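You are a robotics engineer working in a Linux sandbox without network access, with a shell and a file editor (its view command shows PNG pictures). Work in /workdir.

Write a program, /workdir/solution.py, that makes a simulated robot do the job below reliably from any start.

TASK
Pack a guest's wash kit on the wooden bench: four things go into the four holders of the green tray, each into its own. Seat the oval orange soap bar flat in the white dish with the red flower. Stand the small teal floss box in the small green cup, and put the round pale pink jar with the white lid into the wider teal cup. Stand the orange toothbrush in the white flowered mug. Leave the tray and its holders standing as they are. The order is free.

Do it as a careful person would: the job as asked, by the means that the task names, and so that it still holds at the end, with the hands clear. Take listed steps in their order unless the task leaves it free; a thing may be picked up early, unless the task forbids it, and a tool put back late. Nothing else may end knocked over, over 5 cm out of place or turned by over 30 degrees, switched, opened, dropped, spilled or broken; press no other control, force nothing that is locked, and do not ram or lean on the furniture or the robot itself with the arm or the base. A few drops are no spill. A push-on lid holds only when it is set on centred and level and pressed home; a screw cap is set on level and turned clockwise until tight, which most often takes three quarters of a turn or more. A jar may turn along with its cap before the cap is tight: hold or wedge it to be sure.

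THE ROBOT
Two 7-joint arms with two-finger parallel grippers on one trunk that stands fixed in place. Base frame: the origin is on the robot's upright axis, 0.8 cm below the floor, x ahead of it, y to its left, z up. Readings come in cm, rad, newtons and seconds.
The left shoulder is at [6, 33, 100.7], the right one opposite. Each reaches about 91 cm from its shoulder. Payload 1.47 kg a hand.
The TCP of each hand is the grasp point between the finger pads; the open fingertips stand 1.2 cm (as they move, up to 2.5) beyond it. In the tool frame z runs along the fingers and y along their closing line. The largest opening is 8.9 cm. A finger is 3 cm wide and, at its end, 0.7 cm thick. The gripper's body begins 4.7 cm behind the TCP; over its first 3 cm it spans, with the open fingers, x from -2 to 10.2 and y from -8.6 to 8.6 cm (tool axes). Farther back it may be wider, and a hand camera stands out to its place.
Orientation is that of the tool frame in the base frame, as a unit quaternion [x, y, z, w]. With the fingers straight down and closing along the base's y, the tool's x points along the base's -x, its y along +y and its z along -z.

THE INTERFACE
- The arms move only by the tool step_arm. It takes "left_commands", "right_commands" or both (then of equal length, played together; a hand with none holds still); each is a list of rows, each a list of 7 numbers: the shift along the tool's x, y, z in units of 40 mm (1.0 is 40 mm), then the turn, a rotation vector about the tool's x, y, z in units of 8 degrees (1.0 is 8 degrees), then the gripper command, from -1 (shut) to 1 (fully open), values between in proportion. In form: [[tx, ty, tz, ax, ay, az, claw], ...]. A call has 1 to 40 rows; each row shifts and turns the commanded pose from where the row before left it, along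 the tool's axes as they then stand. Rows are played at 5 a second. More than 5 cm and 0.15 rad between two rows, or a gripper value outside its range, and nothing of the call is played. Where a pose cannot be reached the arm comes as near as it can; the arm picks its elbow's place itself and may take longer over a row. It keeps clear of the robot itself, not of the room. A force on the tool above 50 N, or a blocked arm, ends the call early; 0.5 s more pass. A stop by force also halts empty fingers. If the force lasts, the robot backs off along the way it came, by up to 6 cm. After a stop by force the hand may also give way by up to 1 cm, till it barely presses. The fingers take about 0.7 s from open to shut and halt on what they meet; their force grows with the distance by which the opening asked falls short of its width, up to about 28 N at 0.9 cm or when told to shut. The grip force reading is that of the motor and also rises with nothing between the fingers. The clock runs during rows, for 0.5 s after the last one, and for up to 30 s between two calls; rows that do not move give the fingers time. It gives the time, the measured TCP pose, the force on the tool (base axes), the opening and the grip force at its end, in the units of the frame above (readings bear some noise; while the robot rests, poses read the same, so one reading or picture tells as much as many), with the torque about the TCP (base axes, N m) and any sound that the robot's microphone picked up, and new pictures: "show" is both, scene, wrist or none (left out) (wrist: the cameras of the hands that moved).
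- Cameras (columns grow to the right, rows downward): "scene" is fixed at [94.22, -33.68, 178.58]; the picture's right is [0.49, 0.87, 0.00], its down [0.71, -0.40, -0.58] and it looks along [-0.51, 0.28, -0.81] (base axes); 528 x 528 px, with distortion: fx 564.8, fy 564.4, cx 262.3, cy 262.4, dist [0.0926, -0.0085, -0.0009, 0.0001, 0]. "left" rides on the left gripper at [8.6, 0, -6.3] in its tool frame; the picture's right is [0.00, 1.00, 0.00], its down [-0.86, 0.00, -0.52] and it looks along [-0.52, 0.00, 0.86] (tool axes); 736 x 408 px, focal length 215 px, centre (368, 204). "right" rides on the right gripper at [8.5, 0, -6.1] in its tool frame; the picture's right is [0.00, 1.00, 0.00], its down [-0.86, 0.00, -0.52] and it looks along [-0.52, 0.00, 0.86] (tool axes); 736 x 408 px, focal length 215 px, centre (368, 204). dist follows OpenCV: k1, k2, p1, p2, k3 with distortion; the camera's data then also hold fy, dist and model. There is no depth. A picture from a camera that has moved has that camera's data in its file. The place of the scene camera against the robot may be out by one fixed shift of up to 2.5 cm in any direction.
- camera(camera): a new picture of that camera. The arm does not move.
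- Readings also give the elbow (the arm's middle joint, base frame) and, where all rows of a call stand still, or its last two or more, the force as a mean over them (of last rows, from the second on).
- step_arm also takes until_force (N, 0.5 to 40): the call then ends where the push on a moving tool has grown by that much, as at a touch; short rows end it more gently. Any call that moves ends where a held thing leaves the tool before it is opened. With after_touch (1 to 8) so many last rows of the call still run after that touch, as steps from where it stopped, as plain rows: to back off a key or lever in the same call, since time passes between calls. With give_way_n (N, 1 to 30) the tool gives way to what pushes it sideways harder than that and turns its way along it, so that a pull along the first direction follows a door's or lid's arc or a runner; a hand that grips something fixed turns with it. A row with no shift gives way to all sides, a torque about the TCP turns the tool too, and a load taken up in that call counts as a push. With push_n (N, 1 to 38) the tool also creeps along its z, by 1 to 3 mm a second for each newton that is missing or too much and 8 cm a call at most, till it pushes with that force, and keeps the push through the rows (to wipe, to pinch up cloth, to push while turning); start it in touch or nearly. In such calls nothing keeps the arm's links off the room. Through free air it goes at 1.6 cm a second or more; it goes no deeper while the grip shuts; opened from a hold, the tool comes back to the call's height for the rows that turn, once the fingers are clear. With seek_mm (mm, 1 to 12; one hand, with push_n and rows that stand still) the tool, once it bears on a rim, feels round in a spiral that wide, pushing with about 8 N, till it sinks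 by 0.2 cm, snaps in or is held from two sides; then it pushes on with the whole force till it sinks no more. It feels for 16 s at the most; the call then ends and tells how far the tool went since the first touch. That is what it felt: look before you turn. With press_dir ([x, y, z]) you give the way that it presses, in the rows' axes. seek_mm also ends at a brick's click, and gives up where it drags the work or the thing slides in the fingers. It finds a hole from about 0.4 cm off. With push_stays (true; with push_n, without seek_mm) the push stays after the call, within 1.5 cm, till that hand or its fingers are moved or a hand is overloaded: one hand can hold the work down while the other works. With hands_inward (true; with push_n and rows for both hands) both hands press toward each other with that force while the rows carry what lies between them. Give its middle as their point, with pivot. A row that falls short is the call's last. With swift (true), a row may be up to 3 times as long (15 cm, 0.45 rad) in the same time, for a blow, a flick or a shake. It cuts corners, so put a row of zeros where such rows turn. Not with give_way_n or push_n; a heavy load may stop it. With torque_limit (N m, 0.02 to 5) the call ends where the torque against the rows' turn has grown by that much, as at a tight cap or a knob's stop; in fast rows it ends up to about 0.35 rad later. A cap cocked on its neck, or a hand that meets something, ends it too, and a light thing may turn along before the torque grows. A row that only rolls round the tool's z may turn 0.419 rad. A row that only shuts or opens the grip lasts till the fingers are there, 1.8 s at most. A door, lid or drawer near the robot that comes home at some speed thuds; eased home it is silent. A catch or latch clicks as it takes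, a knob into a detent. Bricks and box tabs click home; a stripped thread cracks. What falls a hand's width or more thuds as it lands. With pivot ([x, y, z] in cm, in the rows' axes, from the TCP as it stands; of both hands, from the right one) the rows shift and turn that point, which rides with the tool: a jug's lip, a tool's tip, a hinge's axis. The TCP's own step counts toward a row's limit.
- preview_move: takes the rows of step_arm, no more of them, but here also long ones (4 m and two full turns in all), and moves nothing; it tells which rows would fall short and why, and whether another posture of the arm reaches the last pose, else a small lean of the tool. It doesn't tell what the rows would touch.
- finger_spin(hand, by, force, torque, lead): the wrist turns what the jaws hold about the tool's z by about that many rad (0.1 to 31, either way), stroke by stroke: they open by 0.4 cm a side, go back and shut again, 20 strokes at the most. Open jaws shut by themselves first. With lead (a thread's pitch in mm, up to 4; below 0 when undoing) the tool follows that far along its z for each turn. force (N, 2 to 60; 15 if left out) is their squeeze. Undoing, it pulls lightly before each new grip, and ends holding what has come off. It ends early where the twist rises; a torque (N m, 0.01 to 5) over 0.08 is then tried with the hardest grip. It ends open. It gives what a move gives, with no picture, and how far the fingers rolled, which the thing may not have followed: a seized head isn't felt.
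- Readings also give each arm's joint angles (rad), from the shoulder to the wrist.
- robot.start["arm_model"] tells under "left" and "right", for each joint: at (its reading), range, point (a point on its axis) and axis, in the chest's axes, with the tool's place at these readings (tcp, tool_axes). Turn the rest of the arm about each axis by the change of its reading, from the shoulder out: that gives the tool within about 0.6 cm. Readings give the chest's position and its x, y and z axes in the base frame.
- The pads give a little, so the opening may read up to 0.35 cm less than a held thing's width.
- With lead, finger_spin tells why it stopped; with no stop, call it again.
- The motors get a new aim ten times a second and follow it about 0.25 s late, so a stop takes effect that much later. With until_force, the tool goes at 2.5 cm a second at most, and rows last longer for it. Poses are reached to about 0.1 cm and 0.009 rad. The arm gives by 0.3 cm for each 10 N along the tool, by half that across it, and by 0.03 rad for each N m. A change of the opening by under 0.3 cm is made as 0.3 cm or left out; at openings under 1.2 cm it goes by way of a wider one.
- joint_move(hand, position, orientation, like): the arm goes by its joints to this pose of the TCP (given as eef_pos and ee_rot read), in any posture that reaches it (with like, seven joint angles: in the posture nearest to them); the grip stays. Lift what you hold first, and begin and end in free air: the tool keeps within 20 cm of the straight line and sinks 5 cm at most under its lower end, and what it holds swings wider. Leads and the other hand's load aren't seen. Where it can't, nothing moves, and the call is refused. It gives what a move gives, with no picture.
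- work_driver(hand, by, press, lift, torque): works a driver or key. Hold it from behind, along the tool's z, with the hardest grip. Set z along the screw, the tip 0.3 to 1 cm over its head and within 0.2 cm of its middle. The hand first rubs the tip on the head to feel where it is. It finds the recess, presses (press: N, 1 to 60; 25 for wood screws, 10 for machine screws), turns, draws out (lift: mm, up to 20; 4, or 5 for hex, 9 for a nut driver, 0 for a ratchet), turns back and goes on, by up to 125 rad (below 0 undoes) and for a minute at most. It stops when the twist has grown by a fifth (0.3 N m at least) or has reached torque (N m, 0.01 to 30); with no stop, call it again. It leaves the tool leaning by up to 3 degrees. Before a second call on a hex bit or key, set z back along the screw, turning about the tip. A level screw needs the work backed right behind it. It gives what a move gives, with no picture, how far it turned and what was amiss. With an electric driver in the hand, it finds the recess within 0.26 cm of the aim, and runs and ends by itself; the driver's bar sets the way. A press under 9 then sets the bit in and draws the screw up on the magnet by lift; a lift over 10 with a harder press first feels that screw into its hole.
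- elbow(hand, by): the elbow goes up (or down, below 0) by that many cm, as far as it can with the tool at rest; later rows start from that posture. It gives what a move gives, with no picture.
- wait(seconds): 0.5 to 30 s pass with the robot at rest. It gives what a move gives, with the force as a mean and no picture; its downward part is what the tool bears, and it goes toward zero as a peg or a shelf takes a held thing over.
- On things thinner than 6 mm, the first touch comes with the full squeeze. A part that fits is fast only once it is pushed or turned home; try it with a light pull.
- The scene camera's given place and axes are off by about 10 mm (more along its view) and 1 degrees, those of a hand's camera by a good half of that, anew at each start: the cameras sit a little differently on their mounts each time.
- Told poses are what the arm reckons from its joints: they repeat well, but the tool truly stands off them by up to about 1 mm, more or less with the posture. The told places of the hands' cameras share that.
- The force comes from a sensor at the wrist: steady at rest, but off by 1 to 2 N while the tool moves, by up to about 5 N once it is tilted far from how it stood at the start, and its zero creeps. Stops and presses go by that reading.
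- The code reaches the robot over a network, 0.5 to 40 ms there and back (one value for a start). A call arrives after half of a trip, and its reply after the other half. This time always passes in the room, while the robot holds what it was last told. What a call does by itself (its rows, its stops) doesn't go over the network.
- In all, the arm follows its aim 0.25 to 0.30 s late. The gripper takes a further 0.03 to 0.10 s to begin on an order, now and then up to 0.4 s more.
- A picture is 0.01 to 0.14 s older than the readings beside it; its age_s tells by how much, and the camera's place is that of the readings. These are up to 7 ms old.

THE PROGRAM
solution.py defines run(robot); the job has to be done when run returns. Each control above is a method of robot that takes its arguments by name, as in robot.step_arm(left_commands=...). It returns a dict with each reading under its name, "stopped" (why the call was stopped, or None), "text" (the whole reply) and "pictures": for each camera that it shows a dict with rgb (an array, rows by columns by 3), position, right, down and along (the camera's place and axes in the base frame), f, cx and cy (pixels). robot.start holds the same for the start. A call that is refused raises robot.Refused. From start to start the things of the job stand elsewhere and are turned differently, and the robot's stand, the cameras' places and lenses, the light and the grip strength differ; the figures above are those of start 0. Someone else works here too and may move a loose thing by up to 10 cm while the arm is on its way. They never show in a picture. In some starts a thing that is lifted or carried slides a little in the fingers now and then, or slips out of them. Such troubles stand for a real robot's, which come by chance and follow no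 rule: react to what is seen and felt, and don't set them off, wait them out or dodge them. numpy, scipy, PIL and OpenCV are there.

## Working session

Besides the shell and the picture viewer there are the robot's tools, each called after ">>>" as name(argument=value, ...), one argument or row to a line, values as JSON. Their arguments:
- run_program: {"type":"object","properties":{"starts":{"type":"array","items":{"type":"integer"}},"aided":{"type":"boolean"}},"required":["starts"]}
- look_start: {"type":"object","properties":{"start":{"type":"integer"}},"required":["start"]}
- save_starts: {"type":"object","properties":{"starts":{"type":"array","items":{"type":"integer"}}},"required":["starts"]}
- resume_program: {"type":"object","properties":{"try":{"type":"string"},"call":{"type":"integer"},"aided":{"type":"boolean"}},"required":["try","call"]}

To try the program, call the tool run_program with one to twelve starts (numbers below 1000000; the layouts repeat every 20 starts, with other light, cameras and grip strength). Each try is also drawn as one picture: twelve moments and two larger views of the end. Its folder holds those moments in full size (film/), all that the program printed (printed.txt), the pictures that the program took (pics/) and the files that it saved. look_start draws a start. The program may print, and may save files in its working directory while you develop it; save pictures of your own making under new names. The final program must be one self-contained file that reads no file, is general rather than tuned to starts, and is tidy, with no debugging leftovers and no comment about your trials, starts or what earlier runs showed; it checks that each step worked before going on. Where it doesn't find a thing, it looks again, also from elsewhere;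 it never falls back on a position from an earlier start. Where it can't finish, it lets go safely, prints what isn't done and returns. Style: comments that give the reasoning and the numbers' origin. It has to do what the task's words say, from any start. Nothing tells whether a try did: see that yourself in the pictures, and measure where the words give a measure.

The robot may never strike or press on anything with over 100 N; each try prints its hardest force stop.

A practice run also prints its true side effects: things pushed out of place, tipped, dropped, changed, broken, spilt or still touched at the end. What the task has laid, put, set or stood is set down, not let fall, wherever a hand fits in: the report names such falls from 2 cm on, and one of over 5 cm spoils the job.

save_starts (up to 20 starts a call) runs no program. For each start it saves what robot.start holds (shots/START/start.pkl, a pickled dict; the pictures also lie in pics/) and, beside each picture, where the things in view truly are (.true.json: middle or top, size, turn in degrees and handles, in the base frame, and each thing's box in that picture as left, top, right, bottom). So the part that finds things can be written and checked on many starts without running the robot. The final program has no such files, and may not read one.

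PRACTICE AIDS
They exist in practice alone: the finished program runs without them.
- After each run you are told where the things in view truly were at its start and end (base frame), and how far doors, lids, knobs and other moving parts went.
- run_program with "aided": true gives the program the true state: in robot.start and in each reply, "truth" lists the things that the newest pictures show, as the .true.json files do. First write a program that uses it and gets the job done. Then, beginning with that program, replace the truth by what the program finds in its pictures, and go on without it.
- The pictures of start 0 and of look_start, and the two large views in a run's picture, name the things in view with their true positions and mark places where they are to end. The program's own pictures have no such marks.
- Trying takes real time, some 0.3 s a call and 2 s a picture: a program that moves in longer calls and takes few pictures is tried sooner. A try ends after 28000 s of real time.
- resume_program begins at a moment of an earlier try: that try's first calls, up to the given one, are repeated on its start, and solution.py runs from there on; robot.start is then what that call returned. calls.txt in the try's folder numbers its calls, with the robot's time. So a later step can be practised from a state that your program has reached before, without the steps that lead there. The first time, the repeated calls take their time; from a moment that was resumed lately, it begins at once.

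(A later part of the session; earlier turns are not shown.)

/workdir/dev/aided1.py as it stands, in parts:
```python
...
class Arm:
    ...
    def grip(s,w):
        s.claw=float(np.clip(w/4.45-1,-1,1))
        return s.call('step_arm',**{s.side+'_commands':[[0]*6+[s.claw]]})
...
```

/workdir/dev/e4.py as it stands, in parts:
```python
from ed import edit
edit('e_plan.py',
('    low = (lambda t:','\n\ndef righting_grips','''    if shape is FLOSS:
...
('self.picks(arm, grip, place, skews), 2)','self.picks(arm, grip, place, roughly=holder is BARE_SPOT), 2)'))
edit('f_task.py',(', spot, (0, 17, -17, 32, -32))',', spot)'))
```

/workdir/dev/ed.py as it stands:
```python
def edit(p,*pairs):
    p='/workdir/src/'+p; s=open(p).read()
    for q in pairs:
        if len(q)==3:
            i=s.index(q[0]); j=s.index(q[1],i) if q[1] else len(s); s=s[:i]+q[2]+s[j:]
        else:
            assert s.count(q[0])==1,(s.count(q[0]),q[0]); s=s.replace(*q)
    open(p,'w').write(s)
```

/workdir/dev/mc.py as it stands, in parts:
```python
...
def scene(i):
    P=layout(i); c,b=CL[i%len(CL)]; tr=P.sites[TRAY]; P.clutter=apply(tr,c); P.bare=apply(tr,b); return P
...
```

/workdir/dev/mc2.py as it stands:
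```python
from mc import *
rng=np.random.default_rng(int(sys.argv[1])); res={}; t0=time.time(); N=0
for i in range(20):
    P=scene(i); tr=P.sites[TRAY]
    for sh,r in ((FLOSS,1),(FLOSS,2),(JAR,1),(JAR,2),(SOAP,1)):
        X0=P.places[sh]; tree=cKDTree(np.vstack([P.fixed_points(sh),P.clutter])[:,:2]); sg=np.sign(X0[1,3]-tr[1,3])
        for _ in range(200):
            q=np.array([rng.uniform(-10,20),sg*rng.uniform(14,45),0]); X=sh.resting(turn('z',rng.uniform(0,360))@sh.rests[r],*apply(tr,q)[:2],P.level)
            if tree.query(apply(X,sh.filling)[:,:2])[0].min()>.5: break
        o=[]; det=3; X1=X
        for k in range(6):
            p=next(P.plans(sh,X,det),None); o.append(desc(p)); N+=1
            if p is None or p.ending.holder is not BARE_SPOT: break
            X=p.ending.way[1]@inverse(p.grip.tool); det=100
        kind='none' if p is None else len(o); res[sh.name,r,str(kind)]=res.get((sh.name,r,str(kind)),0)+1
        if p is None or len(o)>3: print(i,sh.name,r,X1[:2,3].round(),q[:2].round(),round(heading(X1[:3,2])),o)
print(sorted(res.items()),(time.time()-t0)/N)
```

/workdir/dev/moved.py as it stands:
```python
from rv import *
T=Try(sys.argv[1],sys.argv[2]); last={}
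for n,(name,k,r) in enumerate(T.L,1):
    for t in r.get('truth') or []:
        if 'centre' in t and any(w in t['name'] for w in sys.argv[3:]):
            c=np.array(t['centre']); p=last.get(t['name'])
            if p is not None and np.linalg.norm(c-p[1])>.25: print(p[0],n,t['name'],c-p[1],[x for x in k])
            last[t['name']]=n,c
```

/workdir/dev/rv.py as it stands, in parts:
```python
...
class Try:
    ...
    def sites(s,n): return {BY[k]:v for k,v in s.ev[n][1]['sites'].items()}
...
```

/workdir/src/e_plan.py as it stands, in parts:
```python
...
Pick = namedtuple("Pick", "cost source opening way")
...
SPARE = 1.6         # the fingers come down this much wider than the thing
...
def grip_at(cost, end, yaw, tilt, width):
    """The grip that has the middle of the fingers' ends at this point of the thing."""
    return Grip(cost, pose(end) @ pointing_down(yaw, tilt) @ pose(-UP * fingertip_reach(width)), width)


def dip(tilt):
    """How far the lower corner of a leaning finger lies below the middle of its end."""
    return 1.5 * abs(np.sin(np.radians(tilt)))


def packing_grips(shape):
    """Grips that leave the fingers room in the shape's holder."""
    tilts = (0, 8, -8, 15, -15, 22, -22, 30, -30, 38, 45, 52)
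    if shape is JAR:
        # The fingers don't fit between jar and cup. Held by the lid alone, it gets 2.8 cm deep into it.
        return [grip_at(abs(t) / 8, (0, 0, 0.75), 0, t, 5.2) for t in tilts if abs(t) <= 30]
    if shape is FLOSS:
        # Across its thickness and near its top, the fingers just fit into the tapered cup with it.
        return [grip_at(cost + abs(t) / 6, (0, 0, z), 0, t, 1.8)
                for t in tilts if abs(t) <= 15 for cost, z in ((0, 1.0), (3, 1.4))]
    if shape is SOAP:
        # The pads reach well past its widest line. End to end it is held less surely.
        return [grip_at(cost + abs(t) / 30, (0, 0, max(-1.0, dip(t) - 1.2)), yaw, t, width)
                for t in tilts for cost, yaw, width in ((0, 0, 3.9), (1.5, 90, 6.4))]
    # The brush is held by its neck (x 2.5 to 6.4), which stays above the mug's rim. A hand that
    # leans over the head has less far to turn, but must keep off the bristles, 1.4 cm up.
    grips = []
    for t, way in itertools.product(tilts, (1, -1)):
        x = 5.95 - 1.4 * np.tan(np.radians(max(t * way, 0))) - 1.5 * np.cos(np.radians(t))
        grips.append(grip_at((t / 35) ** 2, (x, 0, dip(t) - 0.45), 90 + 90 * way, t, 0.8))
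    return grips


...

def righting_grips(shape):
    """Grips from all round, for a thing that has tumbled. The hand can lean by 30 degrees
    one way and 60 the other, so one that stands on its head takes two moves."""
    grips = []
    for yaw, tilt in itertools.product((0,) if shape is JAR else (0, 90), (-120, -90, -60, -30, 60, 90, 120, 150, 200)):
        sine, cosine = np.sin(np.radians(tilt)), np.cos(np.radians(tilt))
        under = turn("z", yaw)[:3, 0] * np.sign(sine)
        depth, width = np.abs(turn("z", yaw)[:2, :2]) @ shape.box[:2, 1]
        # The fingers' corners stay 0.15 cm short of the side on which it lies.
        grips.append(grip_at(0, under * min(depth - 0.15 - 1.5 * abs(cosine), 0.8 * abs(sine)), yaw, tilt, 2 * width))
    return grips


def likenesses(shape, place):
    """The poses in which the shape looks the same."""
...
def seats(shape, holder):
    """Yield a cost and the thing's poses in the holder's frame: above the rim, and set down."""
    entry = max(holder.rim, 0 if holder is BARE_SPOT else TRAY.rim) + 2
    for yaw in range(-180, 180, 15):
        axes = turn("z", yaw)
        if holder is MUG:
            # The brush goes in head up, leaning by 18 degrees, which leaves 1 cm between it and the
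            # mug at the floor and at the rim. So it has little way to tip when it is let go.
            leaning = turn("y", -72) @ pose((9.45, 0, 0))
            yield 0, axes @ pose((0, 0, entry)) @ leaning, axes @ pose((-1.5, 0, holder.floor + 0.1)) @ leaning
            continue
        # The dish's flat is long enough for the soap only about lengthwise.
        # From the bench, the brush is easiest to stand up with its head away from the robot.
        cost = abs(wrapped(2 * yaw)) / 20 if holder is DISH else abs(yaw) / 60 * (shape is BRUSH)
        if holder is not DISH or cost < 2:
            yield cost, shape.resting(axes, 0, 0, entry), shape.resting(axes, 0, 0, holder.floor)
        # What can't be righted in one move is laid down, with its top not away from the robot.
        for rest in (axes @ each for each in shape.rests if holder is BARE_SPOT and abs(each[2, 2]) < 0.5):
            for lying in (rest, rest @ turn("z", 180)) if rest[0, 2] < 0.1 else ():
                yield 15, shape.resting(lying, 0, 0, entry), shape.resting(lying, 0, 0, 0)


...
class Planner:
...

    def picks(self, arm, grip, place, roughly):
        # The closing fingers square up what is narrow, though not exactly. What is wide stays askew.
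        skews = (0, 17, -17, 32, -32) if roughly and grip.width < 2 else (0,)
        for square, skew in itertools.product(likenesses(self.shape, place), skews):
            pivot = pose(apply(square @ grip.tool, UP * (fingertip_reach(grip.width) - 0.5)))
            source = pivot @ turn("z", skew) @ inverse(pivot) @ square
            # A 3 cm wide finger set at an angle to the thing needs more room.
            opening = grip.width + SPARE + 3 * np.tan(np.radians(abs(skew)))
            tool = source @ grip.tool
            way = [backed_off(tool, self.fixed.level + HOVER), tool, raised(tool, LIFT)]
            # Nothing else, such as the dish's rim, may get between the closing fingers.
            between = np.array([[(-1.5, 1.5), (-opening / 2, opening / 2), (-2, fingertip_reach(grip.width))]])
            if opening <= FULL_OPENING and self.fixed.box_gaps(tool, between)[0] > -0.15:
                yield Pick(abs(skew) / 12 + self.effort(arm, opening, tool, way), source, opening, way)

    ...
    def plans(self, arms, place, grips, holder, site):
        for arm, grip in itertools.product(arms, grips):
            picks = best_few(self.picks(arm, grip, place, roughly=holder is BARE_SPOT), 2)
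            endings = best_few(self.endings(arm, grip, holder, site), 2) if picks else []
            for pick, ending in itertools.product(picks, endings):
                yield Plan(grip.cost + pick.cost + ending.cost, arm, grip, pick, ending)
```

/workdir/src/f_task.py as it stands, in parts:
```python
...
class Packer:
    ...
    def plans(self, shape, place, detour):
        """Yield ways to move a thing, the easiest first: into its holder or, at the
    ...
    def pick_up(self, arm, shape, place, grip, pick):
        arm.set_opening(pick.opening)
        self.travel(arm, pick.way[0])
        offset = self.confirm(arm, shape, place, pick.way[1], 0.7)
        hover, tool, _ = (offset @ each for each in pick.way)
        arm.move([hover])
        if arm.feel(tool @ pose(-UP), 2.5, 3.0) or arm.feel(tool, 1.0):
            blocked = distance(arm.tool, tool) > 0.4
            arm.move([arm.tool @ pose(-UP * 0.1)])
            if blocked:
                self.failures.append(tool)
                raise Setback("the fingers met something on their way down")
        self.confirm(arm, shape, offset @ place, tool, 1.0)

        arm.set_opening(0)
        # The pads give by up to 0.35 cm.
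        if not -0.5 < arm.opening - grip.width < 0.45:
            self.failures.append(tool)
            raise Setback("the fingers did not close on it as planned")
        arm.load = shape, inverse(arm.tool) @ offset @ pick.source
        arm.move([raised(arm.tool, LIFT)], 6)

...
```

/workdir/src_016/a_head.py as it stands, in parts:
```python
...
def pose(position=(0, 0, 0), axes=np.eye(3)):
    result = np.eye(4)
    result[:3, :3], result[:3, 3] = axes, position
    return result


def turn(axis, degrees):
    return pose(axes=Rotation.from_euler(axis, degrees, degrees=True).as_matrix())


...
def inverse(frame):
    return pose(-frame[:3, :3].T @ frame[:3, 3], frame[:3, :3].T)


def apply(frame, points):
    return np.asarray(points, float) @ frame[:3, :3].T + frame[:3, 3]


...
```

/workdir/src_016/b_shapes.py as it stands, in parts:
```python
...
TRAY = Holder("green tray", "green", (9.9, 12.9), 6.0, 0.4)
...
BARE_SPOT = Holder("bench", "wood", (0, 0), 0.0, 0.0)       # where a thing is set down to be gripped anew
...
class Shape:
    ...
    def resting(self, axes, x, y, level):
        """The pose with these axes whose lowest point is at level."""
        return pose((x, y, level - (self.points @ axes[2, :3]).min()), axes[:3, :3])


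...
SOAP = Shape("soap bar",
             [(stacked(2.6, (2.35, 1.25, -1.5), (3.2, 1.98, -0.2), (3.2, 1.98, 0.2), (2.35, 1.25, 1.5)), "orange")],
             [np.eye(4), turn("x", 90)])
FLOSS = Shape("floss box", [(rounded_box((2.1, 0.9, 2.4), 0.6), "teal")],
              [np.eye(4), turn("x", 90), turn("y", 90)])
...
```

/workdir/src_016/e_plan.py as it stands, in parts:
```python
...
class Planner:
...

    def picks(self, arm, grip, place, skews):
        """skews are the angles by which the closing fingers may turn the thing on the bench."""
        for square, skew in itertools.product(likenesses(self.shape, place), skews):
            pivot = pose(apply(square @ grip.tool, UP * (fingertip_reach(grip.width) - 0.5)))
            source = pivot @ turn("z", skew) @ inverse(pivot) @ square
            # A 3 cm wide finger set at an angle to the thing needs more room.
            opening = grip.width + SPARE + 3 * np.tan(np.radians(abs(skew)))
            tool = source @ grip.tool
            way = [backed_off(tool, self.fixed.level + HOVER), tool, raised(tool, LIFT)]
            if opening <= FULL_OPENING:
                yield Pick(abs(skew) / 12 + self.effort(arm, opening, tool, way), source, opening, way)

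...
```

```bash
cd /workdir/dev && cat > mc3.py <<'E'
from mc import *
sh=eval(sys.argv[1])
print(sh.name,list(range(0,360,30)))
for i in (2,5,12,13):
    P=scene(i); tr=P.sites[TRAY]; P.places={}
    for q in ((-3,27),(-3,-27),(8,30)):
        xy=apply(tr,(*q,0))[:2]; o=[]
        for hd in range(0,360,30):
            X=sh.resting(turn('z',hd+90)@turn('x',90),*xy,P.level)
            up=[p for p in P.plans(sh,X,0) if abs((p.ending.way[1]@inverse(p.grip.tool))[2,2])>.9]
            o.append(f'{up[0].arm.side[0]}{up[0].cost:2.0f}' if up else ' - ')
        print(i,xy.round(),' '.join(o))
E
(python mc3.py FLOSS > /tmp/m1.txt & python mc3.py SOAP > /tmp/m2.txt; wait); cat /tmp/m1.txt /tmp/m2.txt
```

```text
floss box [0, 30, 60, 90, 120, 150, 180, 210, 240, 270, 300, 330]
2 [66. 33.]  -   -   -  l 4 l 5 l 5 l 6 l 5 l 4 l 8  -   - 
2 [ 68. -21.]  -   -   -  r 9 r 5 r 4 r 5 r 5 r 5 r 4  -   - 
2 [77. 36.]  -   -   -   -  l 4 l 5 l 4 l 4 l 4  -   -   - 
5 [56. 29.] l 5 l 4 l 4 l 4 l 5 l 5 r 5 l 5 l 5 l 8 l 4 l 4
5 [ 52. -25.] r 4 r 4 r 5 r 8 r 4 r 5 l 5 r 6 r 5 r 4 r 4 r 4
5 [67. 31.]  -   -   -  l 4 l 4 l 5 l 6 l 4 l 4 l 4  -   - 
12 [55. 37.] l 5 l 4 l 4 l 4 l 4 l 5  -  l 5 l 4 l 8 l 5 l 4
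12 [ 60. -17.]  -   -   -  r 8 r 6 r 5 r 5 l 7 r 5 r 4 r 4  - 
12 [66. 41.]  -   -   -  l 4 l 4 l 4 l 6 l 5 l 4 l 4 l 5  - 
13 [48. 35.] l 4 l 4 l 4 l 4 l 5 l 6 r 6 r 6 l 4 l 8 l 5 l 4
13 [ 55. -19.] r 5 r 5 r 4 r 8 r 6 r 5 r 5 l 7 r 5 r 4 r 4 r 4
13 [59. 39.]  -   -  l 4 l 4 l 4 l 5  -  l 5 l 4 l 4 l 4 l 5
soap bar [0, 30, 60, 90, 120, 150, 180, 210, 240, 270, 300, 330]
2 [66. 33.] l 6 l 4 l 5 l 5 l 6 l 4 l 6 l 4 l 5 l 5 l 6 l 4
2 [ 68. -21.] r 4 r 4 r 4 r 4 r 6 r 4 r 4 r 4 r 4 r 4 r 6 r 4
2 [77. 36.] l 4 l 4 l 5  -  l 4 l 4 l 4 l 4 l 5  -  l 4 l 4
5 [56. 29.] r 5 r 5 l 5 l 5 l 5 l 5 r 5 r 5 l 5 l 5 l 5 l 5
5 [ 52. -25.] l 5 r 5 r 4 r 4 r 5 l 5 l 5 r 5 r 4 r 4 r 5 l 5
5 [67. 31.] l 5 l 4 l 5 l 5 l 4 l 4 l 5 l 4 l 5 l 5 l 4 l 4
12 [55. 37.] l 5 r 5 l 5 l 5 l 4 l 5 l 5 r 5 l 5 l 5 l 4 l 5
12 [ 60. -17.] l 5 l 7 r 4 r 4 r 5 r 4 l 5 l 7 r 4 r 4 r 5 r 4
12 [66. 41.] l 5 l 4 l 6 l 5 l 4 l 4 l 5 l 4 l 6 l 5 l 4 l 4
13 [48. 35.] l 5 l 5 l 5 l 5 l 6 l 5 l 5 l 5 l 5 l 5 l 6 l 5
13 [ 55. -19.] l 5 r 6 r 4 r 4 r 5 r 4 l 5 r 6 r 4 r 4 r 5 r 4
13 [59. 39.]  -  l 6 l 5 l 5 l 4 l 5  -  l 6 l 5 l 5 l 4 l 5
```

```bash
cd /workdir/dev && cat > e5.py <<'E'
from ed import edit
edit('e_plan.py',
('''        # What can't be righted in one move is laid down, with its top not away from the robot.
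''','''        # What can't be righted in one move is laid down with its top obliquely
        # toward the robot. From there one more move will do, wherever it lies.
'''),('if rest[0, 2] < 0.1 else','if -0.9 < rest[0, 2] < -0.4 else'))
E
python e5.py; (timeout 560 python mc2.py 1 > /tmp/m1.txt 2>&1 & timeout 560 python mc2.py 2 > /tmp/m2.txt 2>&1; wait); cut -c1-420 /tmp/m1.txt /tmp/m2.txt
```

```text
10 jar 2 [50. 24.] [12. 23.] 48 ['Fl 20.3 w5.2 (-62,60,31) (2,-30,54)', 'Fl 115.0 w5.2 (2,0,40) (2,-0,40)', 'Fl 115.0 w5.2 (2,-0,40) (2,-0,40)', 'Fl 115.0 w5.2 (2,-0,40) (2,-0,40)', 'Fl 115.0 w5.2 (2,-0,40) (2,-0,40)', 'Fl 115.0 w5.2 (2,-0,40) (2,-0,40)']
12 floss box 1 [ 66. -25.] [  3. -35.] -34 ['Fr 24.7 w4.2 (-42,-0,55) (101,-0,50)', 'Fr 121.4 w4.2 (-79,-0,50) (13,-0,51)', 'Fl 106.8 w4.2 (73,60,62) (73,-30,58)', 'l 2.8 w1.8 (-16,0,54) (-8,0,53)']
[(('floss box', 1, '2'), 9), (('floss box', 1, '3'), 10), (('floss box', 1, '4'), 1), (('floss box', 2, '2'), 14), (('floss box', 2, '3'), 6), (('jar', 1, '2'), 20), (('jar', 2, '2'), 16), (('jar', 2, '3'), 3), (('jar', 2, '6'), 1), (('soap bar', 1, '2'), 19), (('soap bar', 1, '3'), 1)] 0.6905715803129483
8 floss box 1 [ 66. -27.] [ 10. -29.] -121 ['NONE']
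19 floss box 1 [ 72. -11.] [ 11. -17.] 103 ['NONE']
[(('floss box', 1, '2'), 12), (('floss box', 1, '3'), 6), (('floss box', 1, 'none'), 2), (('floss box', 2, '2'), 16), (('floss box', 2, '3'), 4), (('jar', 1, '1'), 1), (('jar', 1, '2'), 19), (('jar', 2, '2'), 17), (('jar', 2, '3'), 3), (('soap bar', 1, '1'), 1), (('soap bar', 1, '2'), 18), (('soap bar', 1, '3'), 1)] 0.6919508513950167
```

```bash
cd /workdir/dev && cat > e6.py <<'E'
from ed import edit
edit('e_plan.py',
('''    if shape is FLOSS:
        return [grip_at(yaw / 90, (0, 0, 0.7)''','\n\ndef righting_grips','''    return [grip_at(yaw / 90, (0, 0, max(-0.6, dip(t) - 1.3) if shape is SOAP else 0.7), yaw, t, 2 * half)
            for t in tilts for yaw, half in ((0, shape.box[1, 1]), (90, shape.box[0, 1]))]
'''),
('    def picks(self, arm, grip, place, roughly):','            pivot = pose(','''    def picks(self, arm, grip, place, skews):
        """skews are the angles by which the closing fingers may have to square the thing up.
        They do that to what is narrow; what is wide may stay askew, so there it is a last resort."""
        for square, skew in itertools.product(likenesses(self.shape, place), skews):
            cost = abs(skew) / (12 if grip.width < 2 else 2)
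'''),
('Pick(abs(skew) / 12 + self','Pick(cost + self'),
('''        for arm, grip in itertools.product(arms, grips):
''','''        skews = (0, 17, -17, 32, -32) if holder is BARE_SPOT else (0,)
        for arm, grip in itertools.product(arms, grips):
'''),
('roughly=holder is BARE_SPOT','skews'))
edit('f_task.py',
('''        # The pads give by up to 0.35 cm.
        if not -0.5 < arm.opening - grip.width < 0.45:
''','''        # The pads give by up to 0.35 cm. The fingers must have closed by most of their spare.
        if not grip.width - 0.5 < arm.opening < pick.opening - SPARE + 0.45:
'''))
E
python e6.py; (timeout 560 python mc2.py 3 > /tmp/m1.txt 2>&1 & timeout 560 python mc2.py 2 > /tmp/m2.txt 2>&1; wait); cut -c1-420 /tmp/m1.txt /tmp/m2.txt; cd ..; python dev/build.py trace
```

```text
15 floss box 1 [ 74. -17.] [ 12. -16.] -13 ['NONE']
[(('floss box', 1, '2'), 13), (('floss box', 1, '3'), 6), (('floss box', 1, 'none'), 1), (('floss box', 2, '2'), 18), (('floss box', 2, '3'), 2), (('jar', 1, '1'), 2), (('jar', 1, '2'), 17), (('jar', 1, '3'), 1), (('jar', 2, '2'), 17), (('jar', 2, '3'), 3), (('soap bar', 1, '1'), 1), (('soap bar', 1, '2'), 19)] 1.757834051664059
[(('floss box', 1, '2'), 13), (('floss box', 1, '3'), 7), (('floss box', 2, '2'), 16), (('floss box', 2, '3'), 4), (('jar', 1, '1'), 1), (('jar', 1, '2'), 19), (('jar', 2, '2'), 17), (('jar', 2, '3'), 3), (('soap bar', 1, '1'), 1), (('soap bar', 1, '2'), 18), (('soap bar', 1, '3'), 1)] 1.6811521310761501
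1658 lines
```

>>> run_program(
  starts=[141,142,143,144,145,146,147,148,149,150],
  aided=true,
)

```text
start 141: the program ran to its end; ended at 294 s after 169 calls; force stops 0; side effects: none; picture: runs/020_start141/film.png
truly, at the start (base frame, cm): dental floss box middle [69.9, -17.3, 89.1], turned 163.0 degrees; honey soap bar middle [44.0, 43.0, 88.2], turned 90.0 degrees; flower dish top [51.1, 10.5, 87.7], turned -1.0 degrees; lip balm jar middle [50.0, 28.6, 88.5], turned -91.0 degrees; mixing cup middle [61.1, 11.3, 90.6], turned -91.0 degrees; toothbrush middle [60.8, -34.2, 87.5], turned -148.0 degrees; dosing cup middle [49.8, -1.9, 90.1], turned -91.0 degrees; lip balm jar lid middle [50.0, 28.6, 90.0], turned -91.0 degrees; flowered soap dish middle [51.1, 10.5, 88.3], turned -1.0 degrees; flowered tooth mug middle [59.8, -2.2, 92.3], turned -91.0 degrees; peg tray middle [55.5, 5.4, 89.7], turned -91.0 degrees
truly, at the end (base frame, cm): dental floss box middle [49.9, -1.8, 90.0], turned 45.0 degrees; dosing cup top [49.9, -1.9, 87.6], turned -93.0 degrees; honey soap bar middle [51.2, 10.5, 89.2], turned 86.0 degrees; flower dish top [51.1, 10.5, 87.7], turned -1.0 degrees; mixing cup middle [61.2, 11.2, 90.6], turned -92.0 degrees; toothbrush middle [59.3, -0.6, 96.6], turned 106.0 degrees; rose mug top [59.8, -2.2, 87.7], turned -91.0 degrees; toothbrush middle [51.2, 53.7, 87.3], turned -91.0 degrees; dosing cup middle [49.9, -1.9, 90.1], turned -93.0 degrees; flowered tooth mug middle [59.8, -2.2, 92.3], turned -91.0 degrees; flowered soap dish middle [51.1, 10.5, 88.3], turned -1.0 degrees; lip balm jar lid middle [61.3, 11.2, 90.9], turned -99.0 degrees; comb middle [76.7, 46.9, 86.9], turned -96.0 degrees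; wax spatula middle [76.7, -28.6, 86.8], turned -95.0 degrees; open tin of wood wax middle [72.8, 61.5, 87.8], turned -91.0 degrees; blush brush middle [80.5, -36.6, 88.1], turned -86.0 degrees
truly, parts that move: left bench top drawer slides from 0 (shut) to 343 (open) mm: 0 at the start, 0 to 0 on the way, 0 at the end; battery tester switch turns from -7 (shut) to 7 (open) degrees: -7 at the start, -7 to -7 on the way, -7 at the end

start 142: the program ran to its end; ended at 362 s after 215 calls; force stops 0; side effects: none; picture: runs/020_start142/film.png
truly, at the start (base frame, cm): dental floss box middle [58.9, -33.2, 89.3], turned -158.0 degrees; dosing cup top [64.1, -1.7, 87.8], turned -88.0 degrees; honey soap bar middle [65.0, 42.7, 88.4], turned 94.0 degrees; flower dish top [64.8, 10.8, 87.9], turned 2.0 degrees; lip balm jar middle [62.8, 28.8, 88.7], turned -88.0 degrees; mixing cup middle [74.7, 12.1, 90.8], turned -88.0 degrees; toothbrush middle [74.1, -31.7, 87.7], turned -115.0 degrees; rose mug top [74.1, -1.4, 87.9], turned -88.0 degrees; dosing cup middle [64.1, -1.7, 90.3], turned -88.0 degrees; lip balm jar lid middle [62.8, 28.8, 90.2], turned -88.0 degrees
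truly, at the end (base frame, cm): dental floss box middle [64.2, -1.6, 90.2], turned 45.0 degrees; dosing cup top [64.2, -1.6, 87.8], turned -88.0 degrees; honey soap bar middle [64.8, 10.8, 89.4], turned 91.0 degrees; flower dish top [64.8, 10.8, 87.9], turned 2.0 degrees; lip balm jar middle [75.3, 12.5, 89.6], turned -74.0 degrees; mixing cup middle [75.3, 12.5, 90.8], turned -88.0 degrees; toothbrush middle [75.6, -0.6, 96.8], turned 30.0 degrees; rose mug top [74.1, -1.4, 87.9], turned -88.0 degrees; toothbrush middle [62.6, 54.0, 87.5], turned -88.0 degrees; dosing cup middle [64.2, -1.6, 90.3], turned -88.0 degrees; flowered tooth mug middle [74.1, -1.4, 92.5], turned -88.0 degrees; comb middle [88.5, 48.5, 87.1], turned -93.0 degrees; open tin of wood wax middle [83.8, 62.9, 88.0], turned -88.0 degrees; flowered soap dish middle [64.8, 10.8, 88.5], turned 2.0 degrees; lip balm jar lid middle [75.3, 12.5, 91.1], turned -74.0 degrees; wax spatula middle [92.3, -26.9, 87.0], turned -92.0 degrees
truly, parts that move: left bench top drawer slides from 0 (shut) to 343 (open) mm: 0 at the start, 0 to 0 on the way, 0 at the end; battery tester bay spring contact slides from 0 (shut) to 3 (open) mm: -0 at the start, -0 to -0 on the way, -0 at the end; battery tester switch turns from -7 (shut) to 7 (open) degrees: -7 at the start, -7 to -7 on the way, -7 at the end

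start 143: the program ran to its end; ended at 290 s after 167 calls; force stops 0; side effects: none; picture: runs/020_start143/film.png
truly, at the start (base frame, cm): dental floss box middle [68.2, -22.4, 89.3], turned -165.0 degrees; dosing cup top [55.8, -4.6, 87.8], turned -91.0 degrees; honey soap bar middle [76.9, 31.4, 88.4], turned -40.0 degrees; flower dish top [56.9, 7.8, 87.9], turned -1.0 degrees; lip balm jar middle [55.6, 25.9, 88.8], turned -91.0 degrees; mixing cup middle [66.9, 8.8, 90.8], turned -91.0 degrees; toothbrush middle [54.5, -34.6, 87.7], turned 148.0 degrees; rose mug top [65.8, -4.7, 87.9], turned -91.0 degrees; lip balm jar lid middle [55.6, 25.9, 90.3], turned -91.0 degrees; dosing cup middle [55.8, -4.6, 90.3], turned -91.0 degrees; flowered soap dish middle [56.9, 7.8, 88.5], turned -1.0 degrees; flowered tooth mug middle [65.8, -4.7, 92.6], turned -91.0 degrees; peg tray middle [61.4, 2.8, 89.9], turned -91.0 degrees
truly, at the end (base frame, cm): dental floss box middle [55.8, -4.8, 90.2], turned -135.0 degrees; dosing cup top [55.8, -4.8, 87.8], turned -90.0 degrees; honey soap bar middle [57.0, 7.9, 89.4], turned -92.0 degrees; flower dish top [56.9, 7.8, 87.9], turned -1.0 degrees; lip balm jar middle [66.9, 8.8, 89.7], turned -80.0 degrees; mixing cup middle [66.9, 8.8, 90.8], turned -91.0 degrees; toothbrush middle [67.0, -6.0, 96.9], turned -43.0 degrees; rose mug top [65.8, -4.7, 87.9], turned -91.0 degrees; toothbrush middle [56.4, 51.1, 87.5], turned -91.0 degrees; dosing cup middle [55.8, -4.8, 90.3], turned -90.0 degrees; flowered tooth mug middle [65.8, -4.7, 92.6], turned -91.0 degrees; flowered soap dish middle [56.9, 7.8, 88.5], turned -1.0 degrees; comb middle [82.0, 44.6, 87.1], turned -96.0 degrees; lip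 balm jar lid middle [66.9, 8.8, 91.2], turned -80.0 degrees; open tin of wood wax middle [77.9, 59.2, 88.0], turned -91.0 degrees; wax spatula middle [83.1, -30.9, 87.1], turned -95.0 degrees
truly, parts that move: left bench top drawer slides from 0 (shut) to 343 (open) mm: 0 at the start, 0 to 0 on the way, 0 at the end; battery tester bay spring contact slides from 0 (shut) to 3 (open) mm: -0 at the start, -0 to -0 on the way, -0 at the end; battery tester switch turns from -7 (shut) to 7 (open) degrees: -7 at the start, -7 to -7 on the way, -7 at the end; ultraviolet steriliser start button slides from 0 (shut) to 3 (open) mm: -0 at the start, -0 to -0 on the way, -0 at the end

start 144: the program ran to its end; ended at 290 s after 169 calls; force stops 0; side effects: none; picture: runs/020_start144/film.png
truly, at the start (base frame, cm): dental floss box middle [43.6, -18.4, 88.1], turned 95.0 degrees; dosing cup top [49.6, -8.7, 86.6], turned -92.0 degrees; honey soap bar middle [58.4, 35.4, 87.2], turned 99.0 degrees; flower dish top [51.1, 3.8, 86.7], turned -2.0 degrees; lip balm jar middle [50.3, 21.8, 87.6], turned -92.0 degrees; mixing cup middle [61.1, 4.4, 89.6], turned -92.0 degrees; toothbrush middle [49.5, -27.8, 86.5], turned 97.0 degrees; rose mug top [59.6, -9.1, 86.7], turned -92.0 degrees; lip balm jar lid middle [50.3, 21.8, 89.1], turned -92.0 degrees; dosing cup middle [49.6, -8.7, 89.1], turned -92.0 degrees; flowered soap dish middle [51.1, 3.8, 87.3], turned -2.0 degrees; flowered tooth mug middle [59.6, -9.1, 91.4], turned -92.0 degrees; peg tray middle [55.4, -1.4, 88.7], turned -92.0 degrees
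truly, at the end (base frame, cm): dental floss box middle [49.4, -8.6, 89.1], turned 45.0 degrees; dosing cup top [49.5, -8.7, 86.6], turned -92.0 degrees; honey soap bar middle [51.0, 3.8, 88.2], turned 86.0 degrees; flower dish top [51.1, 3.8, 86.7], turned -2.0 degrees; lip balm jar middle [61.8, 4.8, 88.5], turned -114.0 degrees; mixing cup middle [61.7, 4.7, 89.6], turned -93.0 degrees; toothbrush middle [61.0, -8.2, 95.6], turned 31.0 degrees; rose mug top [59.6, -9.1, 86.7], turned -92.0 degrees; toothbrush middle [51.9, 47.0, 86.3], turned -92.0 degrees; dosing cup middle [49.5, -8.7, 89.1], turned -92.0 degrees; flowered tooth mug middle [59.6, -9.1, 91.4], turned -92.0 degrees; flowered soap dish middle [51.1, 3.8, 87.3], turned -2.0 degrees; wax spatula middle [76.0, -35.8, 85.9], turned -96.0 degrees; lip balm jar lid middle [61.8, 4.8, 90.0], turned -114.0 degrees; comb middle [77.3, 39.7, 85.9], turned -97.0 degrees; open tin of wood wax middle [73.6, 54.4, 86.8], turned -92.0 degrees
truly, parts that move: left bench top drawer slides from 0 (shut) to 343 (open) mm: 0 at the start, 0 to 0 on the way, 0 at the end; battery tester switch turns from -7 (shut) to 7 (open) degrees: -7 at the start, -7 to -7 on the way, -7 at the end

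start 145: the program ran to its end; ended at 288 s after 167 calls; force stops 0; side effects: none; picture: runs/020_start145/film.png
truly, at the start (base frame, cm): dental floss box middle [61.5, -28.1, 89.0], turned -23.0 degrees; dosing cup top [50.9, -5.3, 87.5], turned -94.0 degrees; honey soap bar middle [64.9, 34.7, 88.1], turned 56.0 degrees; flower dish top [52.7, 7.1, 87.6], turned -4.0 degrees; lip balm jar middle [52.3, 25.1, 88.4], turned -94.0 degrees; mixing cup middle [62.8, 7.4, 90.5], turned -94.0 degrees; toothbrush middle [53.4, -47.4, 87.4], turned -139.0 degrees; rose mug top [60.9, -6.0, 87.6], turned -94.0 degrees; lip balm jar lid middle [52.3, 25.1, 89.9], turned -94.0 degrees; flowered soap dish middle [52.7, 7.1, 88.1], turned -4.0 degrees; dosing cup middle [50.9, -5.3, 90.0], turned -94.0 degrees; peg tray middle [56.9, 1.8, 89.6], turned -94.0 degrees; flowered tooth mug middle [60.9, -6.0, 92.2], turned -94.0 degrees
truly, at the end (base frame, cm): dental floss box middle [51.0, -5.1, 89.9], turned 45.0 degrees; dosing cup top [51.0, -5.1, 87.5], turned -94.0 degrees; honey soap bar middle [52.8, 7.1, 89.1], turned -94.0 degrees; flower dish top [52.7, 7.1, 87.6], turned -4.0 degrees; mixing cup middle [63.4, 7.6, 90.5], turned -93.0 degrees; toothbrush middle [61.7, -7.4, 96.5], turned -63.0 degrees; rose mug top [60.9, -6.0, 87.6], turned -94.0 degrees; toothbrush middle [54.5, 50.3, 87.1], turned -94.0 degrees; dosing cup middle [51.0, -5.1, 90.0], turned -94.0 degrees; flowered tooth mug middle [60.9, -6.0, 92.2], turned -94.0 degrees; flowered soap dish middle [52.7, 7.1, 88.1], turned -4.0 degrees; wax spatula middle [76.8, -33.0, 86.7], turned -98.0 degrees; lip balm jar lid middle [63.4, 7.6, 90.8], turned -109.0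 degrees; blush brush middle [80.2, -41.2, 87.9], turned -89.0 degrees; comb middle [79.7, 42.4, 86.8], turned -99.0 degrees; open tin of wood wax middle [76.4, 57.2, 87.7], turned -94.0 degrees
truly, parts that move: left bench top drawer slides from 0 (shut) to 343 (open) mm: 0 at the start, 0 to 0 on the way, 0 at the end; battery tester switch turns from -7 (shut) to 7 (open) degrees: -7 at the start, -7 to -7 on the way, -7 at the end; right bench top drawer slides from 0 (shut) to 343 (open) mm: 0 at the start, 0 to 0 on the way, 0 at the end

start 146: the program ran to its end; ended at 380 s after 233 calls; force stops 0; side effects: none; picture: runs/020_start146/film.png
truly, at the start (base frame, cm): dental floss box middle [52.5, -39.7, 88.2], turned 177.0 degrees; dosing cup top [56.3, -6.1, 86.7], turned -94.0 degrees; honey soap bar middle [84.7, 13.3, 87.3], turned -113.0 degrees; flower dish top [58.1, 6.3, 86.8], turned -4.0 degrees; lip balm jar middle [57.9, 24.4, 87.7], turned -94.0 degrees; mixing cup middle [68.2, 6.6, 89.7], turned -94.0 degrees; toothbrush middle [69.2, -22.8, 86.6], turned 12.0 degrees; rose mug top [66.3, -6.8, 86.8], turned -94.0 degrees; dosing cup middle [56.3, -6.1, 89.2], turned -94.0 degrees; flowered tooth mug middle [66.3, -6.8, 91.5], turned -94.0 degrees; lip balm jar lid middle [57.9, 24.4, 89.2], turned -94.0 degrees; peg tray middle [62.3, 1.0, 88.8], turned -94.0 degrees; flowered soap dish middle [58.1, 6.3, 87.4], turned -4.0 degrees
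truly, at the end (base frame, cm): dental floss box middle [56.3, -6.0, 89.2], turned -135.0 degrees; dosing cup top [56.3, -6.0, 86.7], turned -94.0 degrees; honey soap bar middle [58.2, 6.3, 88.3], turned -96.0 degrees; flower dish top [58.1, 6.3, 86.8], turned -4.0 degrees; mixing cup middle [68.5, 6.8, 89.7], turned -94.0 degrees; toothbrush middle [67.8, -6.1, 95.7], turned 31.0 degrees; rose mug top [66.3, -6.8, 86.8], turned -94.0 degrees; toothbrush middle [60.1, 49.5, 86.4], turned -94.0 degrees; dosing cup middle [56.3, -6.0, 89.2], turned -94.0 degrees; flowered tooth mug middle [66.3, -6.8, 91.5], turned -94.0 degrees; flowered soap dish middle [58.1, 6.3, 87.4], turned -4.0 degrees; wax spatula middle [81.9, -33.9, 86.0], turned -98.0 degrees; blush brush middle [85.3, -42.1, 87.2], turned -89.0 degrees; lip balm jar lid middle [68.5, 6.9, 90.1], turned -86.0 degrees; comb middle [85.3, 41.5, 86.0], turned -99.0 degrees; rinsing beaker middle [83.9, -19.5, 90.8], turned -94.0 degrees
truly, parts that move: left bench top drawer slides from 0 (shut) to 343 (open) mm: 0 at the start, 0 to 0 on the way, 0 at the end; battery tester switch turns from -7 (shut) to 7 (open) degrees: -7 at the start, -7 to -7 on the way, -7 at the end; battery tester bay spring contact slides from 0 (shut) to 3 (open) mm: -0 at the start, -0 to -0 on the way, -0 at the end

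start 147: the program ran to its end; ended at 285 s after 167 calls; force stops 0; side effects: none; picture: runs/020_start147/film.png
truly, at the start (base frame, cm): dental floss box middle [64.3, -13.2, 89.4], turned -133.0 degrees; dosing cup top [53.5, 0.9, 87.9], turned -85.0 degrees; honey soap bar middle [67.7, 30.4, 88.5], turned -131.0 degrees; flower dish top [53.4, 13.5, 88.0], turned 5.0 degrees; lip balm jar middle [50.4, 31.3, 88.8], turned -85.0 degrees; mixing cup middle [63.3, 15.3, 90.9], turned -85.0 degrees; toothbrush middle [51.4, -28.1, 87.8], turned 110.0 degrees; rose mug top [63.5, 1.8, 88.0], turned -85.0 degrees; lip balm jar lid middle [50.4, 31.3, 90.3], turned -85.0 degrees; dosing cup middle [53.5, 0.9, 90.4], turned -85.0 degrees; flowered soap dish middle [53.4, 13.5, 88.6], turned 5.0 degrees; flowered tooth mug middle [63.5, 1.8, 92.6], turned -85.0 degrees
truly, at the end (base frame, cm): dental floss box middle [53.4, 0.9, 90.3], turned -135.0 degrees; honey soap bar middle [53.4, 13.3, 89.5], turned -85.0 degrees; flower dish top [53.4, 13.4, 88.0], turned 5.0 degrees; lip balm jar middle [63.3, 15.3, 89.7], turned -94.0 degrees; mixing cup middle [63.3, 15.3, 90.9], turned -85.0 degrees; toothbrush middle [65.1, 2.2, 96.9], turned 11.0 degrees; toothbrush middle [48.7, 56.4, 87.6], turned -85.0 degrees; dosing cup middle [53.5, 0.9, 90.4], turned -85.0 degrees; comb middle [74.9, 52.4, 87.2], turned -90.0 degrees; open tin of wood wax middle [69.4, 66.5, 88.1], turned -85.0 degrees; flowered tooth mug middle [63.5, 1.8, 92.6], turned -85.0 degrees; flowered soap dish middle [53.4, 13.4, 88.6], turned 5.0 degrees; lip balm jar lid middle [63.3, 15.3, 91.2], turned -94.0 degrees; left bench top drawer middle [59.3, 64.2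, 74.6], slid to 0.0 (shut 0.0, open 34.3)
truly, parts that move: left bench top drawer slides from 0 (shut) to 343 (open) mm: 0 at the start, 0 to 0 on the way, 0 at the end; battery tester switch turns from -7 (shut) to 7 (open) degrees: -7 at the start, -7 to -7 on the way, -7 at the end

start 148: the program ran to its end; ended at 310 s after 183 calls; force stops 0; side effects: none; picture: runs/020_start148/film.png
truly, at the start (base frame, cm): dental floss box middle [43.9, -19.8, 88.1], turned 67.0 degrees; dosing cup top [49.7, -4.8, 86.6], turned -90.0 degrees; honey soap bar middle [75.8, 25.9, 87.2], turned 164.0 degrees; flower dish top [50.8, 7.7, 86.7], turned 0.0 degrees; lip balm jar middle [49.5, 25.7, 87.5], turned -90.0 degrees; mixing cup middle [60.8, 8.6, 89.6], turned -90.0 degrees; toothbrush middle [53.5, -26.5, 86.5], turned 6.0 degrees; rose mug top [59.7, -4.8, 86.7], turned -90.0 degrees; dosing cup middle [49.7, -4.8, 89.1], turned -90.0 degrees; lip balm jar lid middle [49.5, 25.7, 89.0], turned -90.0 degrees; flowered tooth mug middle [59.7, -4.8, 91.3], turned -90.0 degrees; flowered soap dish middle [50.8, 7.7, 87.3], turned 0.0 degrees; peg tray middle [55.3, 2.7, 88.7], turned -90.0 degrees
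truly, at the end (base frame, cm): dental floss box middle [49.7, -4.6, 89.0], turned 45.0 degrees; dosing cup top [49.8, -4.6, 86.6], turned -91.0 degrees; honey soap bar middle [50.8, 7.7, 88.2], turned 88.0 degrees; flower dish top [50.8, 7.7, 86.7], turned 0.0 degrees; lip balm jar middle [60.8, 8.6, 88.4], turned -111.0 degrees; mixing cup middle [60.8, 8.6, 89.6], turned -90.0 degrees; toothbrush middle [61.2, -4.1, 95.6], turned 30.0 degrees; rose mug top [59.7, -4.8, 86.7], turned -90.0 degrees; toothbrush middle [50.2, 50.9, 86.3], turned -90.0 degrees; dosing cup middle [49.8, -4.6, 89.1], turned -91.0 degrees; flowered tooth mug middle [59.7, -4.8, 91.3], turned -90.0 degrees; flowered soap dish middle [50.8, 7.7, 87.3], turned 0.0 degrees; comb middle [75.8, 44.5, 85.9], turned -95.0 degrees; lip balm jar lid middle [60.8, 8.6, 89.9], turned -111.0 degrees; open tin of wood wax middle [71.7, 59.1, 86.8], turned -90.0 degrees; wax spatula middle [77.0, -31.0, 85.8], turned -94.0 degrees
truly, parts that move: left bench top drawer slides from 0 (shut) to 343 (open) mm: 0 at the start, 0 to 0 on the way, 0 at the end; battery tester bay spring contact slides from 0 (shut) to 3 (open) mm: -0 at the start, -0 to -0 on the way, -0 at the end; battery tester switch turns from -7 (shut) to 7 (open) degrees: -7 at the start, -7 to -7 on the way, -7 at the end

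start 149: the program ran to its end; ended at 291 s after 167 calls; force stops 0; side effects: none; picture: runs/020_start149/film.png
truly, at the start (base frame, cm): dental floss box middle [53.1, -20.8, 88.1], turned -68.0 degrees; dosing cup top [49.3, -2.9, 86.6], turned -88.0 degrees; honey soap bar middle [62.7, 52.4, 87.2], turned 155.0 degrees; flower dish top [49.9, 9.7, 86.7], turned 2.0 degrees; lip balm jar middle [47.7, 27.6, 87.5], turned -88.0 degrees; mixing cup middle [59.8, 11.1, 89.6], turned -88.0 degrees; toothbrush middle [50.4, -38.8, 86.5], turned 92.0 degrees; lip balm jar lid middle [47.7, 27.6, 89.0], turned -88.0 degrees; flowered soap dish middle [49.9, 9.7, 87.2], turned 2.0 degrees; peg tray middle [54.5, 4.9, 88.7], turned -88.0 degrees; dosing cup middle [49.3, -2.9, 89.1], turned -88.0 degrees; flowered tooth mug middle [59.3, -2.5, 91.3], turned -88.0 degrees
truly, at the end (base frame, cm): dental floss box middle [49.2, -2.8, 89.0], turned 45.0 degrees; dosing cup top [49.3, -2.8, 86.6], turned -88.0 degrees; honey soap bar middle [50.0, 10.1, 88.2], turned -94.0 degrees; flower dish top [49.9, 9.7, 86.7], turned 2.0 degrees; lip balm jar middle [59.8, 11.0, 88.4], turned -99.0 degrees; mixing cup middle [59.8, 11.0, 89.6], turned -88.0 degrees; toothbrush middle [60.8, -1.7, 95.6], turned 32.0 degrees; rose mug top [59.3, -2.5, 86.7], turned -88.0 degrees; toothbrush middle [47.3, 52.8, 86.3], turned -88.0 degrees; dosing cup middle [49.3, -2.8, 89.1], turned -88.0 degrees; flowered tooth mug middle [59.3, -2.5, 91.3], turned -88.0 degrees; comb middle [73.2, 47.6, 85.9], turned -93.0 degrees; open tin of wood wax middle [68.4, 61.9, 86.8], turned -88.0 degrees; flowered soap dish middle [49.9, 9.7, 87.2], turned 2.0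 degrees; lip balm jar lid middle [59.8, 11.0, 89.9], turned -99.0 degrees; left bench top drawer middle [58.2, 60.0, 73.3], slid to 0.0 (shut 0.0, open 34.3)
truly, parts that move: left bench top drawer slides from 0 (shut) to 343 (open) mm: 0 at the start, 0 to 0 on the way, 0 at the end; battery tester switch turns from -7 (shut) to 7 (open) degrees: -7 at the start, -7 to -7 on the way, -7 at the end; battery tester bay spring contact slides from 0 (shut) to 3 (open) mm: -0 at the start, -0 to -0 on the way, -0 at the end; ultraviolet steriliser start button slides from 0 (shut) to 3 (open) mm: -0 at the start, -0 to -0 on the way, -0 at the end; right bench top drawer slides from 0 (shut) to 343 (open) mm: 0 at the start, 0 to 0 on the way, 0 at the end

start 150: the program ran to its end; ended at 318 s after 184 calls; force stops 0; side effects: none; picture: runs/020_start150/film.png
truly, at the start (base frame, cm): dental floss box middle [29.3, -34.6, 88.6], turned 43.0 degrees; dosing cup top [31.7, -5.5, 87.1], turned -91.0 degrees; honey soap bar middle [39.4, 44.8, 87.7], turned 16.0 degrees; flower dish top [33.0, 6.9, 87.2], turned -1.0 degrees; lip balm jar middle [32.0, 25.0, 88.1], turned -91.0 degrees; mixing cup middle [43.1, 7.7, 90.2], turned -91.0 degrees; toothbrush middle [43.5, -49.7, 87.0], turned 3.0 degrees; lip balm jar lid middle [32.0, 25.0, 89.6], turned -91.0 degrees; flowered tooth mug middle [41.7, -5.8, 91.9], turned -91.0 degrees; flowered soap dish middle [33.0, 6.9, 87.8], turned -1.0 degrees; peg tray middle [37.4, 1.8, 89.2], turned -91.0 degrees; dosing cup middle [31.7, -5.5, 89.7], turned -91.0 degrees; rinsing beaker middle [60.0, -17.7, 91.3], turned -91.0 degrees; measuring jug middle [58.9, -3.4, 92.3], turned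 -81.0 degrees; battery middle [64.6, 10.7, 88.8], turned -91.0 degrees; battery middle [64.6, 7.5, 88.8], turned -91.0 degrees
truly, at the end (base frame, cm): dental floss box middle [31.7, -5.3, 89.6], turned 45.0 degrees; dosing cup top [31.8, -5.4, 87.1], turned -92.0 degrees; honey soap bar middle [33.1, 7.3, 88.7], turned -94.0 degrees; flower dish top [33.0, 6.9, 87.2], turned -1.0 degrees; lip balm jar middle [43.9, 8.0, 89.0], turned -73.0 degrees; mixing cup middle [43.8, 8.0, 90.2], turned -91.0 degrees; toothbrush middle [43.4, -6.2, 96.2], turned -13.0 degrees; toothbrush middle [33.1, 50.1, 86.8], turned -91.0 degrees; dosing cup middle [31.8, -5.4, 89.7], turned -92.0 degrees; flowered tooth mug middle [41.7, -5.8, 91.9], turned -91.0 degrees; flowered soap dish middle [33.0, 6.9, 87.8], turned -1.0 degrees; comb middle [58.6, 43.3, 86.4], turned -96.0 degrees; lip balm jar lid middle [43.9, 8.0, 90.5], turned -73.0 degrees; open tin of wood wax middle [54.7, 57.9, 87.3], turned -91.0 degrees; wax spatula middle [58.6, -32.2, 86.4], turned -95.0 degrees; blush brush middle [62.4, -40.2, 87.6], turned -86.0 degrees
truly, parts that move: left bench top drawer slides from 0 (shut) to 343 (open) mm: 0 at the start, 0 to 0 on the way, 0 at the end; battery tester switch turns from -7 (shut) to 7 (open) degrees: -7 at the start, -7 to -7 on the way, -7 at the end; brush washer button button slides from 0 (shut) to 3 (open) mm: -0 at the start, -0 to -0 on the way, -0 at the end; wax warmer dial turns from 0 (shut) to 180 (open) degrees: 0 at the start, 0 to 0 on the way, 0 at the end
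```

```bash
cd /workdir/dev && python sm.py 20 12; grep -c joint_move ../runs/020*/calls.txt | sed 's/.*start//' | tr '\n' ' '; python moved.py 20 144 "mixing cup";  python moved.py 20 150 "mixing cup"; python moved.py 20 142 "mixing cup"
```

```text
== 141 OK 169 calls
   [105 188s] load belief 0.66 [49.83 -2.01 97.62] err [-0.07 -0.11  0.42] dyaw -0 tilt 0 fit 0.86 [49.84 -2.   97.11] err [-0.06 -0.1  -0.09] dyaw -0 tilt 0 turned 2 2 TAKEN
== 142 OK 215 calls
   [102 174s] stop: stopped in row 11 (right hand): the held thing left the tool; the commanded pose is now th
   The floss box: it slipped from the fingers.
   [131 222s] lowered True bench [ 62.32 -21.75] (4,60,33) short -0.04
   [181 308s] load belief 0.39 [ 76.58   0.05 108.8 ] err [-0.02 -0.05 -0.1 ] dyaw 0 tilt 74 fit 0.78 [ 76.85   0.21 108.6 ] err [ 0.25  0.11 -0.3 ] dyaw 0 tilt 74 turned 2 2 TAKEN
== 143 OK 167 calls
== 144 OK 169 calls
   [73 134s] SLID soap bar [ 0.03 -0.01  0.19] tilt 9 vs 0 w 6.27
== 145 OK 167 calls
== 146 OK 233 calls
   [73 136s] SLID soap bar [-0.08  0.05 -0.19] tilt 5 vs 0 w 6.35
   [76 139s] load belief 0.44 [58.16  6.32 95.32] err [ 0.16  0.02 -0.08] dyaw 1 tilt 5 fit 0.58 [57.94  6.34 95.36] err [-0.06  0.04 -0.04] dyaw 1 tilt 5 turned 0 1 TAKEN
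   [78 141s] SLID soap bar [ 0.13 -0.01 -0.02] tilt 5 vs 0 w 6.35
   [140 233s] lowered True bench [ 64.55 -30.34] (-3,15,46) short 0.05
   The toothbrush: the fingers met something on their way down.
   [180 289s] lowered True bench [ 64.62 -29.34] (-4,15,46) short 0.01
== 147 OK 167 calls
== 148 OK 183 calls
   The toothbrush: it is no longer where it was seen.
== 149 OK 167 calls
== 150 OK 184 calls
   [76 141s] load belief 0.76 [33.01  6.96 95.79] err [ 0.01 -0.04  0.29] dyaw -1 tilt 3 fit 0.95 [33.    6.86 95.57] err [ 0.   -0.14  0.07] dyaw -1 tilt 3 turned 6 6 TAKEN
   [78 142s] SLID soap bar [-0.15 -0.04 -0.02] tilt 7 vs 0 w 3.84
   [104 186s] SLID floss box [ 0.02 -0.14  0.6 ] tilt 0 vs 1 w 1.81
   [106 186s] load belief 0.60 [31.78 -5.51 97.1 ] err [ 0.08 -0.11  0.6 ] dyaw 0 tilt 0 fit 0.86 [31.7  -5.6  96.41] err [-0.   -0.2  -0.09] dyaw 0 tilt 0 turned 4 4 TAKEN
   The toothbrush: it is no longer where it was seen.
   [150 259s] load belief 0.44 [ 44.41  -6.49 108.27] err [0.01 0.01 0.17] dyaw -0 tilt 73 fit 0.57 [ 44.77  -6.59 107.93] err [ 0.37 -0.09 -0.17] dyaw -1 tilt 73 turned 1 1 TAKEN
141/calls.txt:0 142/calls.txt:1 143/calls.txt:0 144/calls.txt:1 145/calls.txt:0 146/calls.txt:0 147/calls.txt:0 148/calls.txt:1 149/calls.txt:0 150/calls.txt:0 51 52 mixing cup [0.6 0.3 0. ] ['left_commands']
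51 52 mixing cup [0.7 0.3 0. ] ['left_commands']
51 52 mixing cup [0.5 0.4 0. ] ['left_commands']
```

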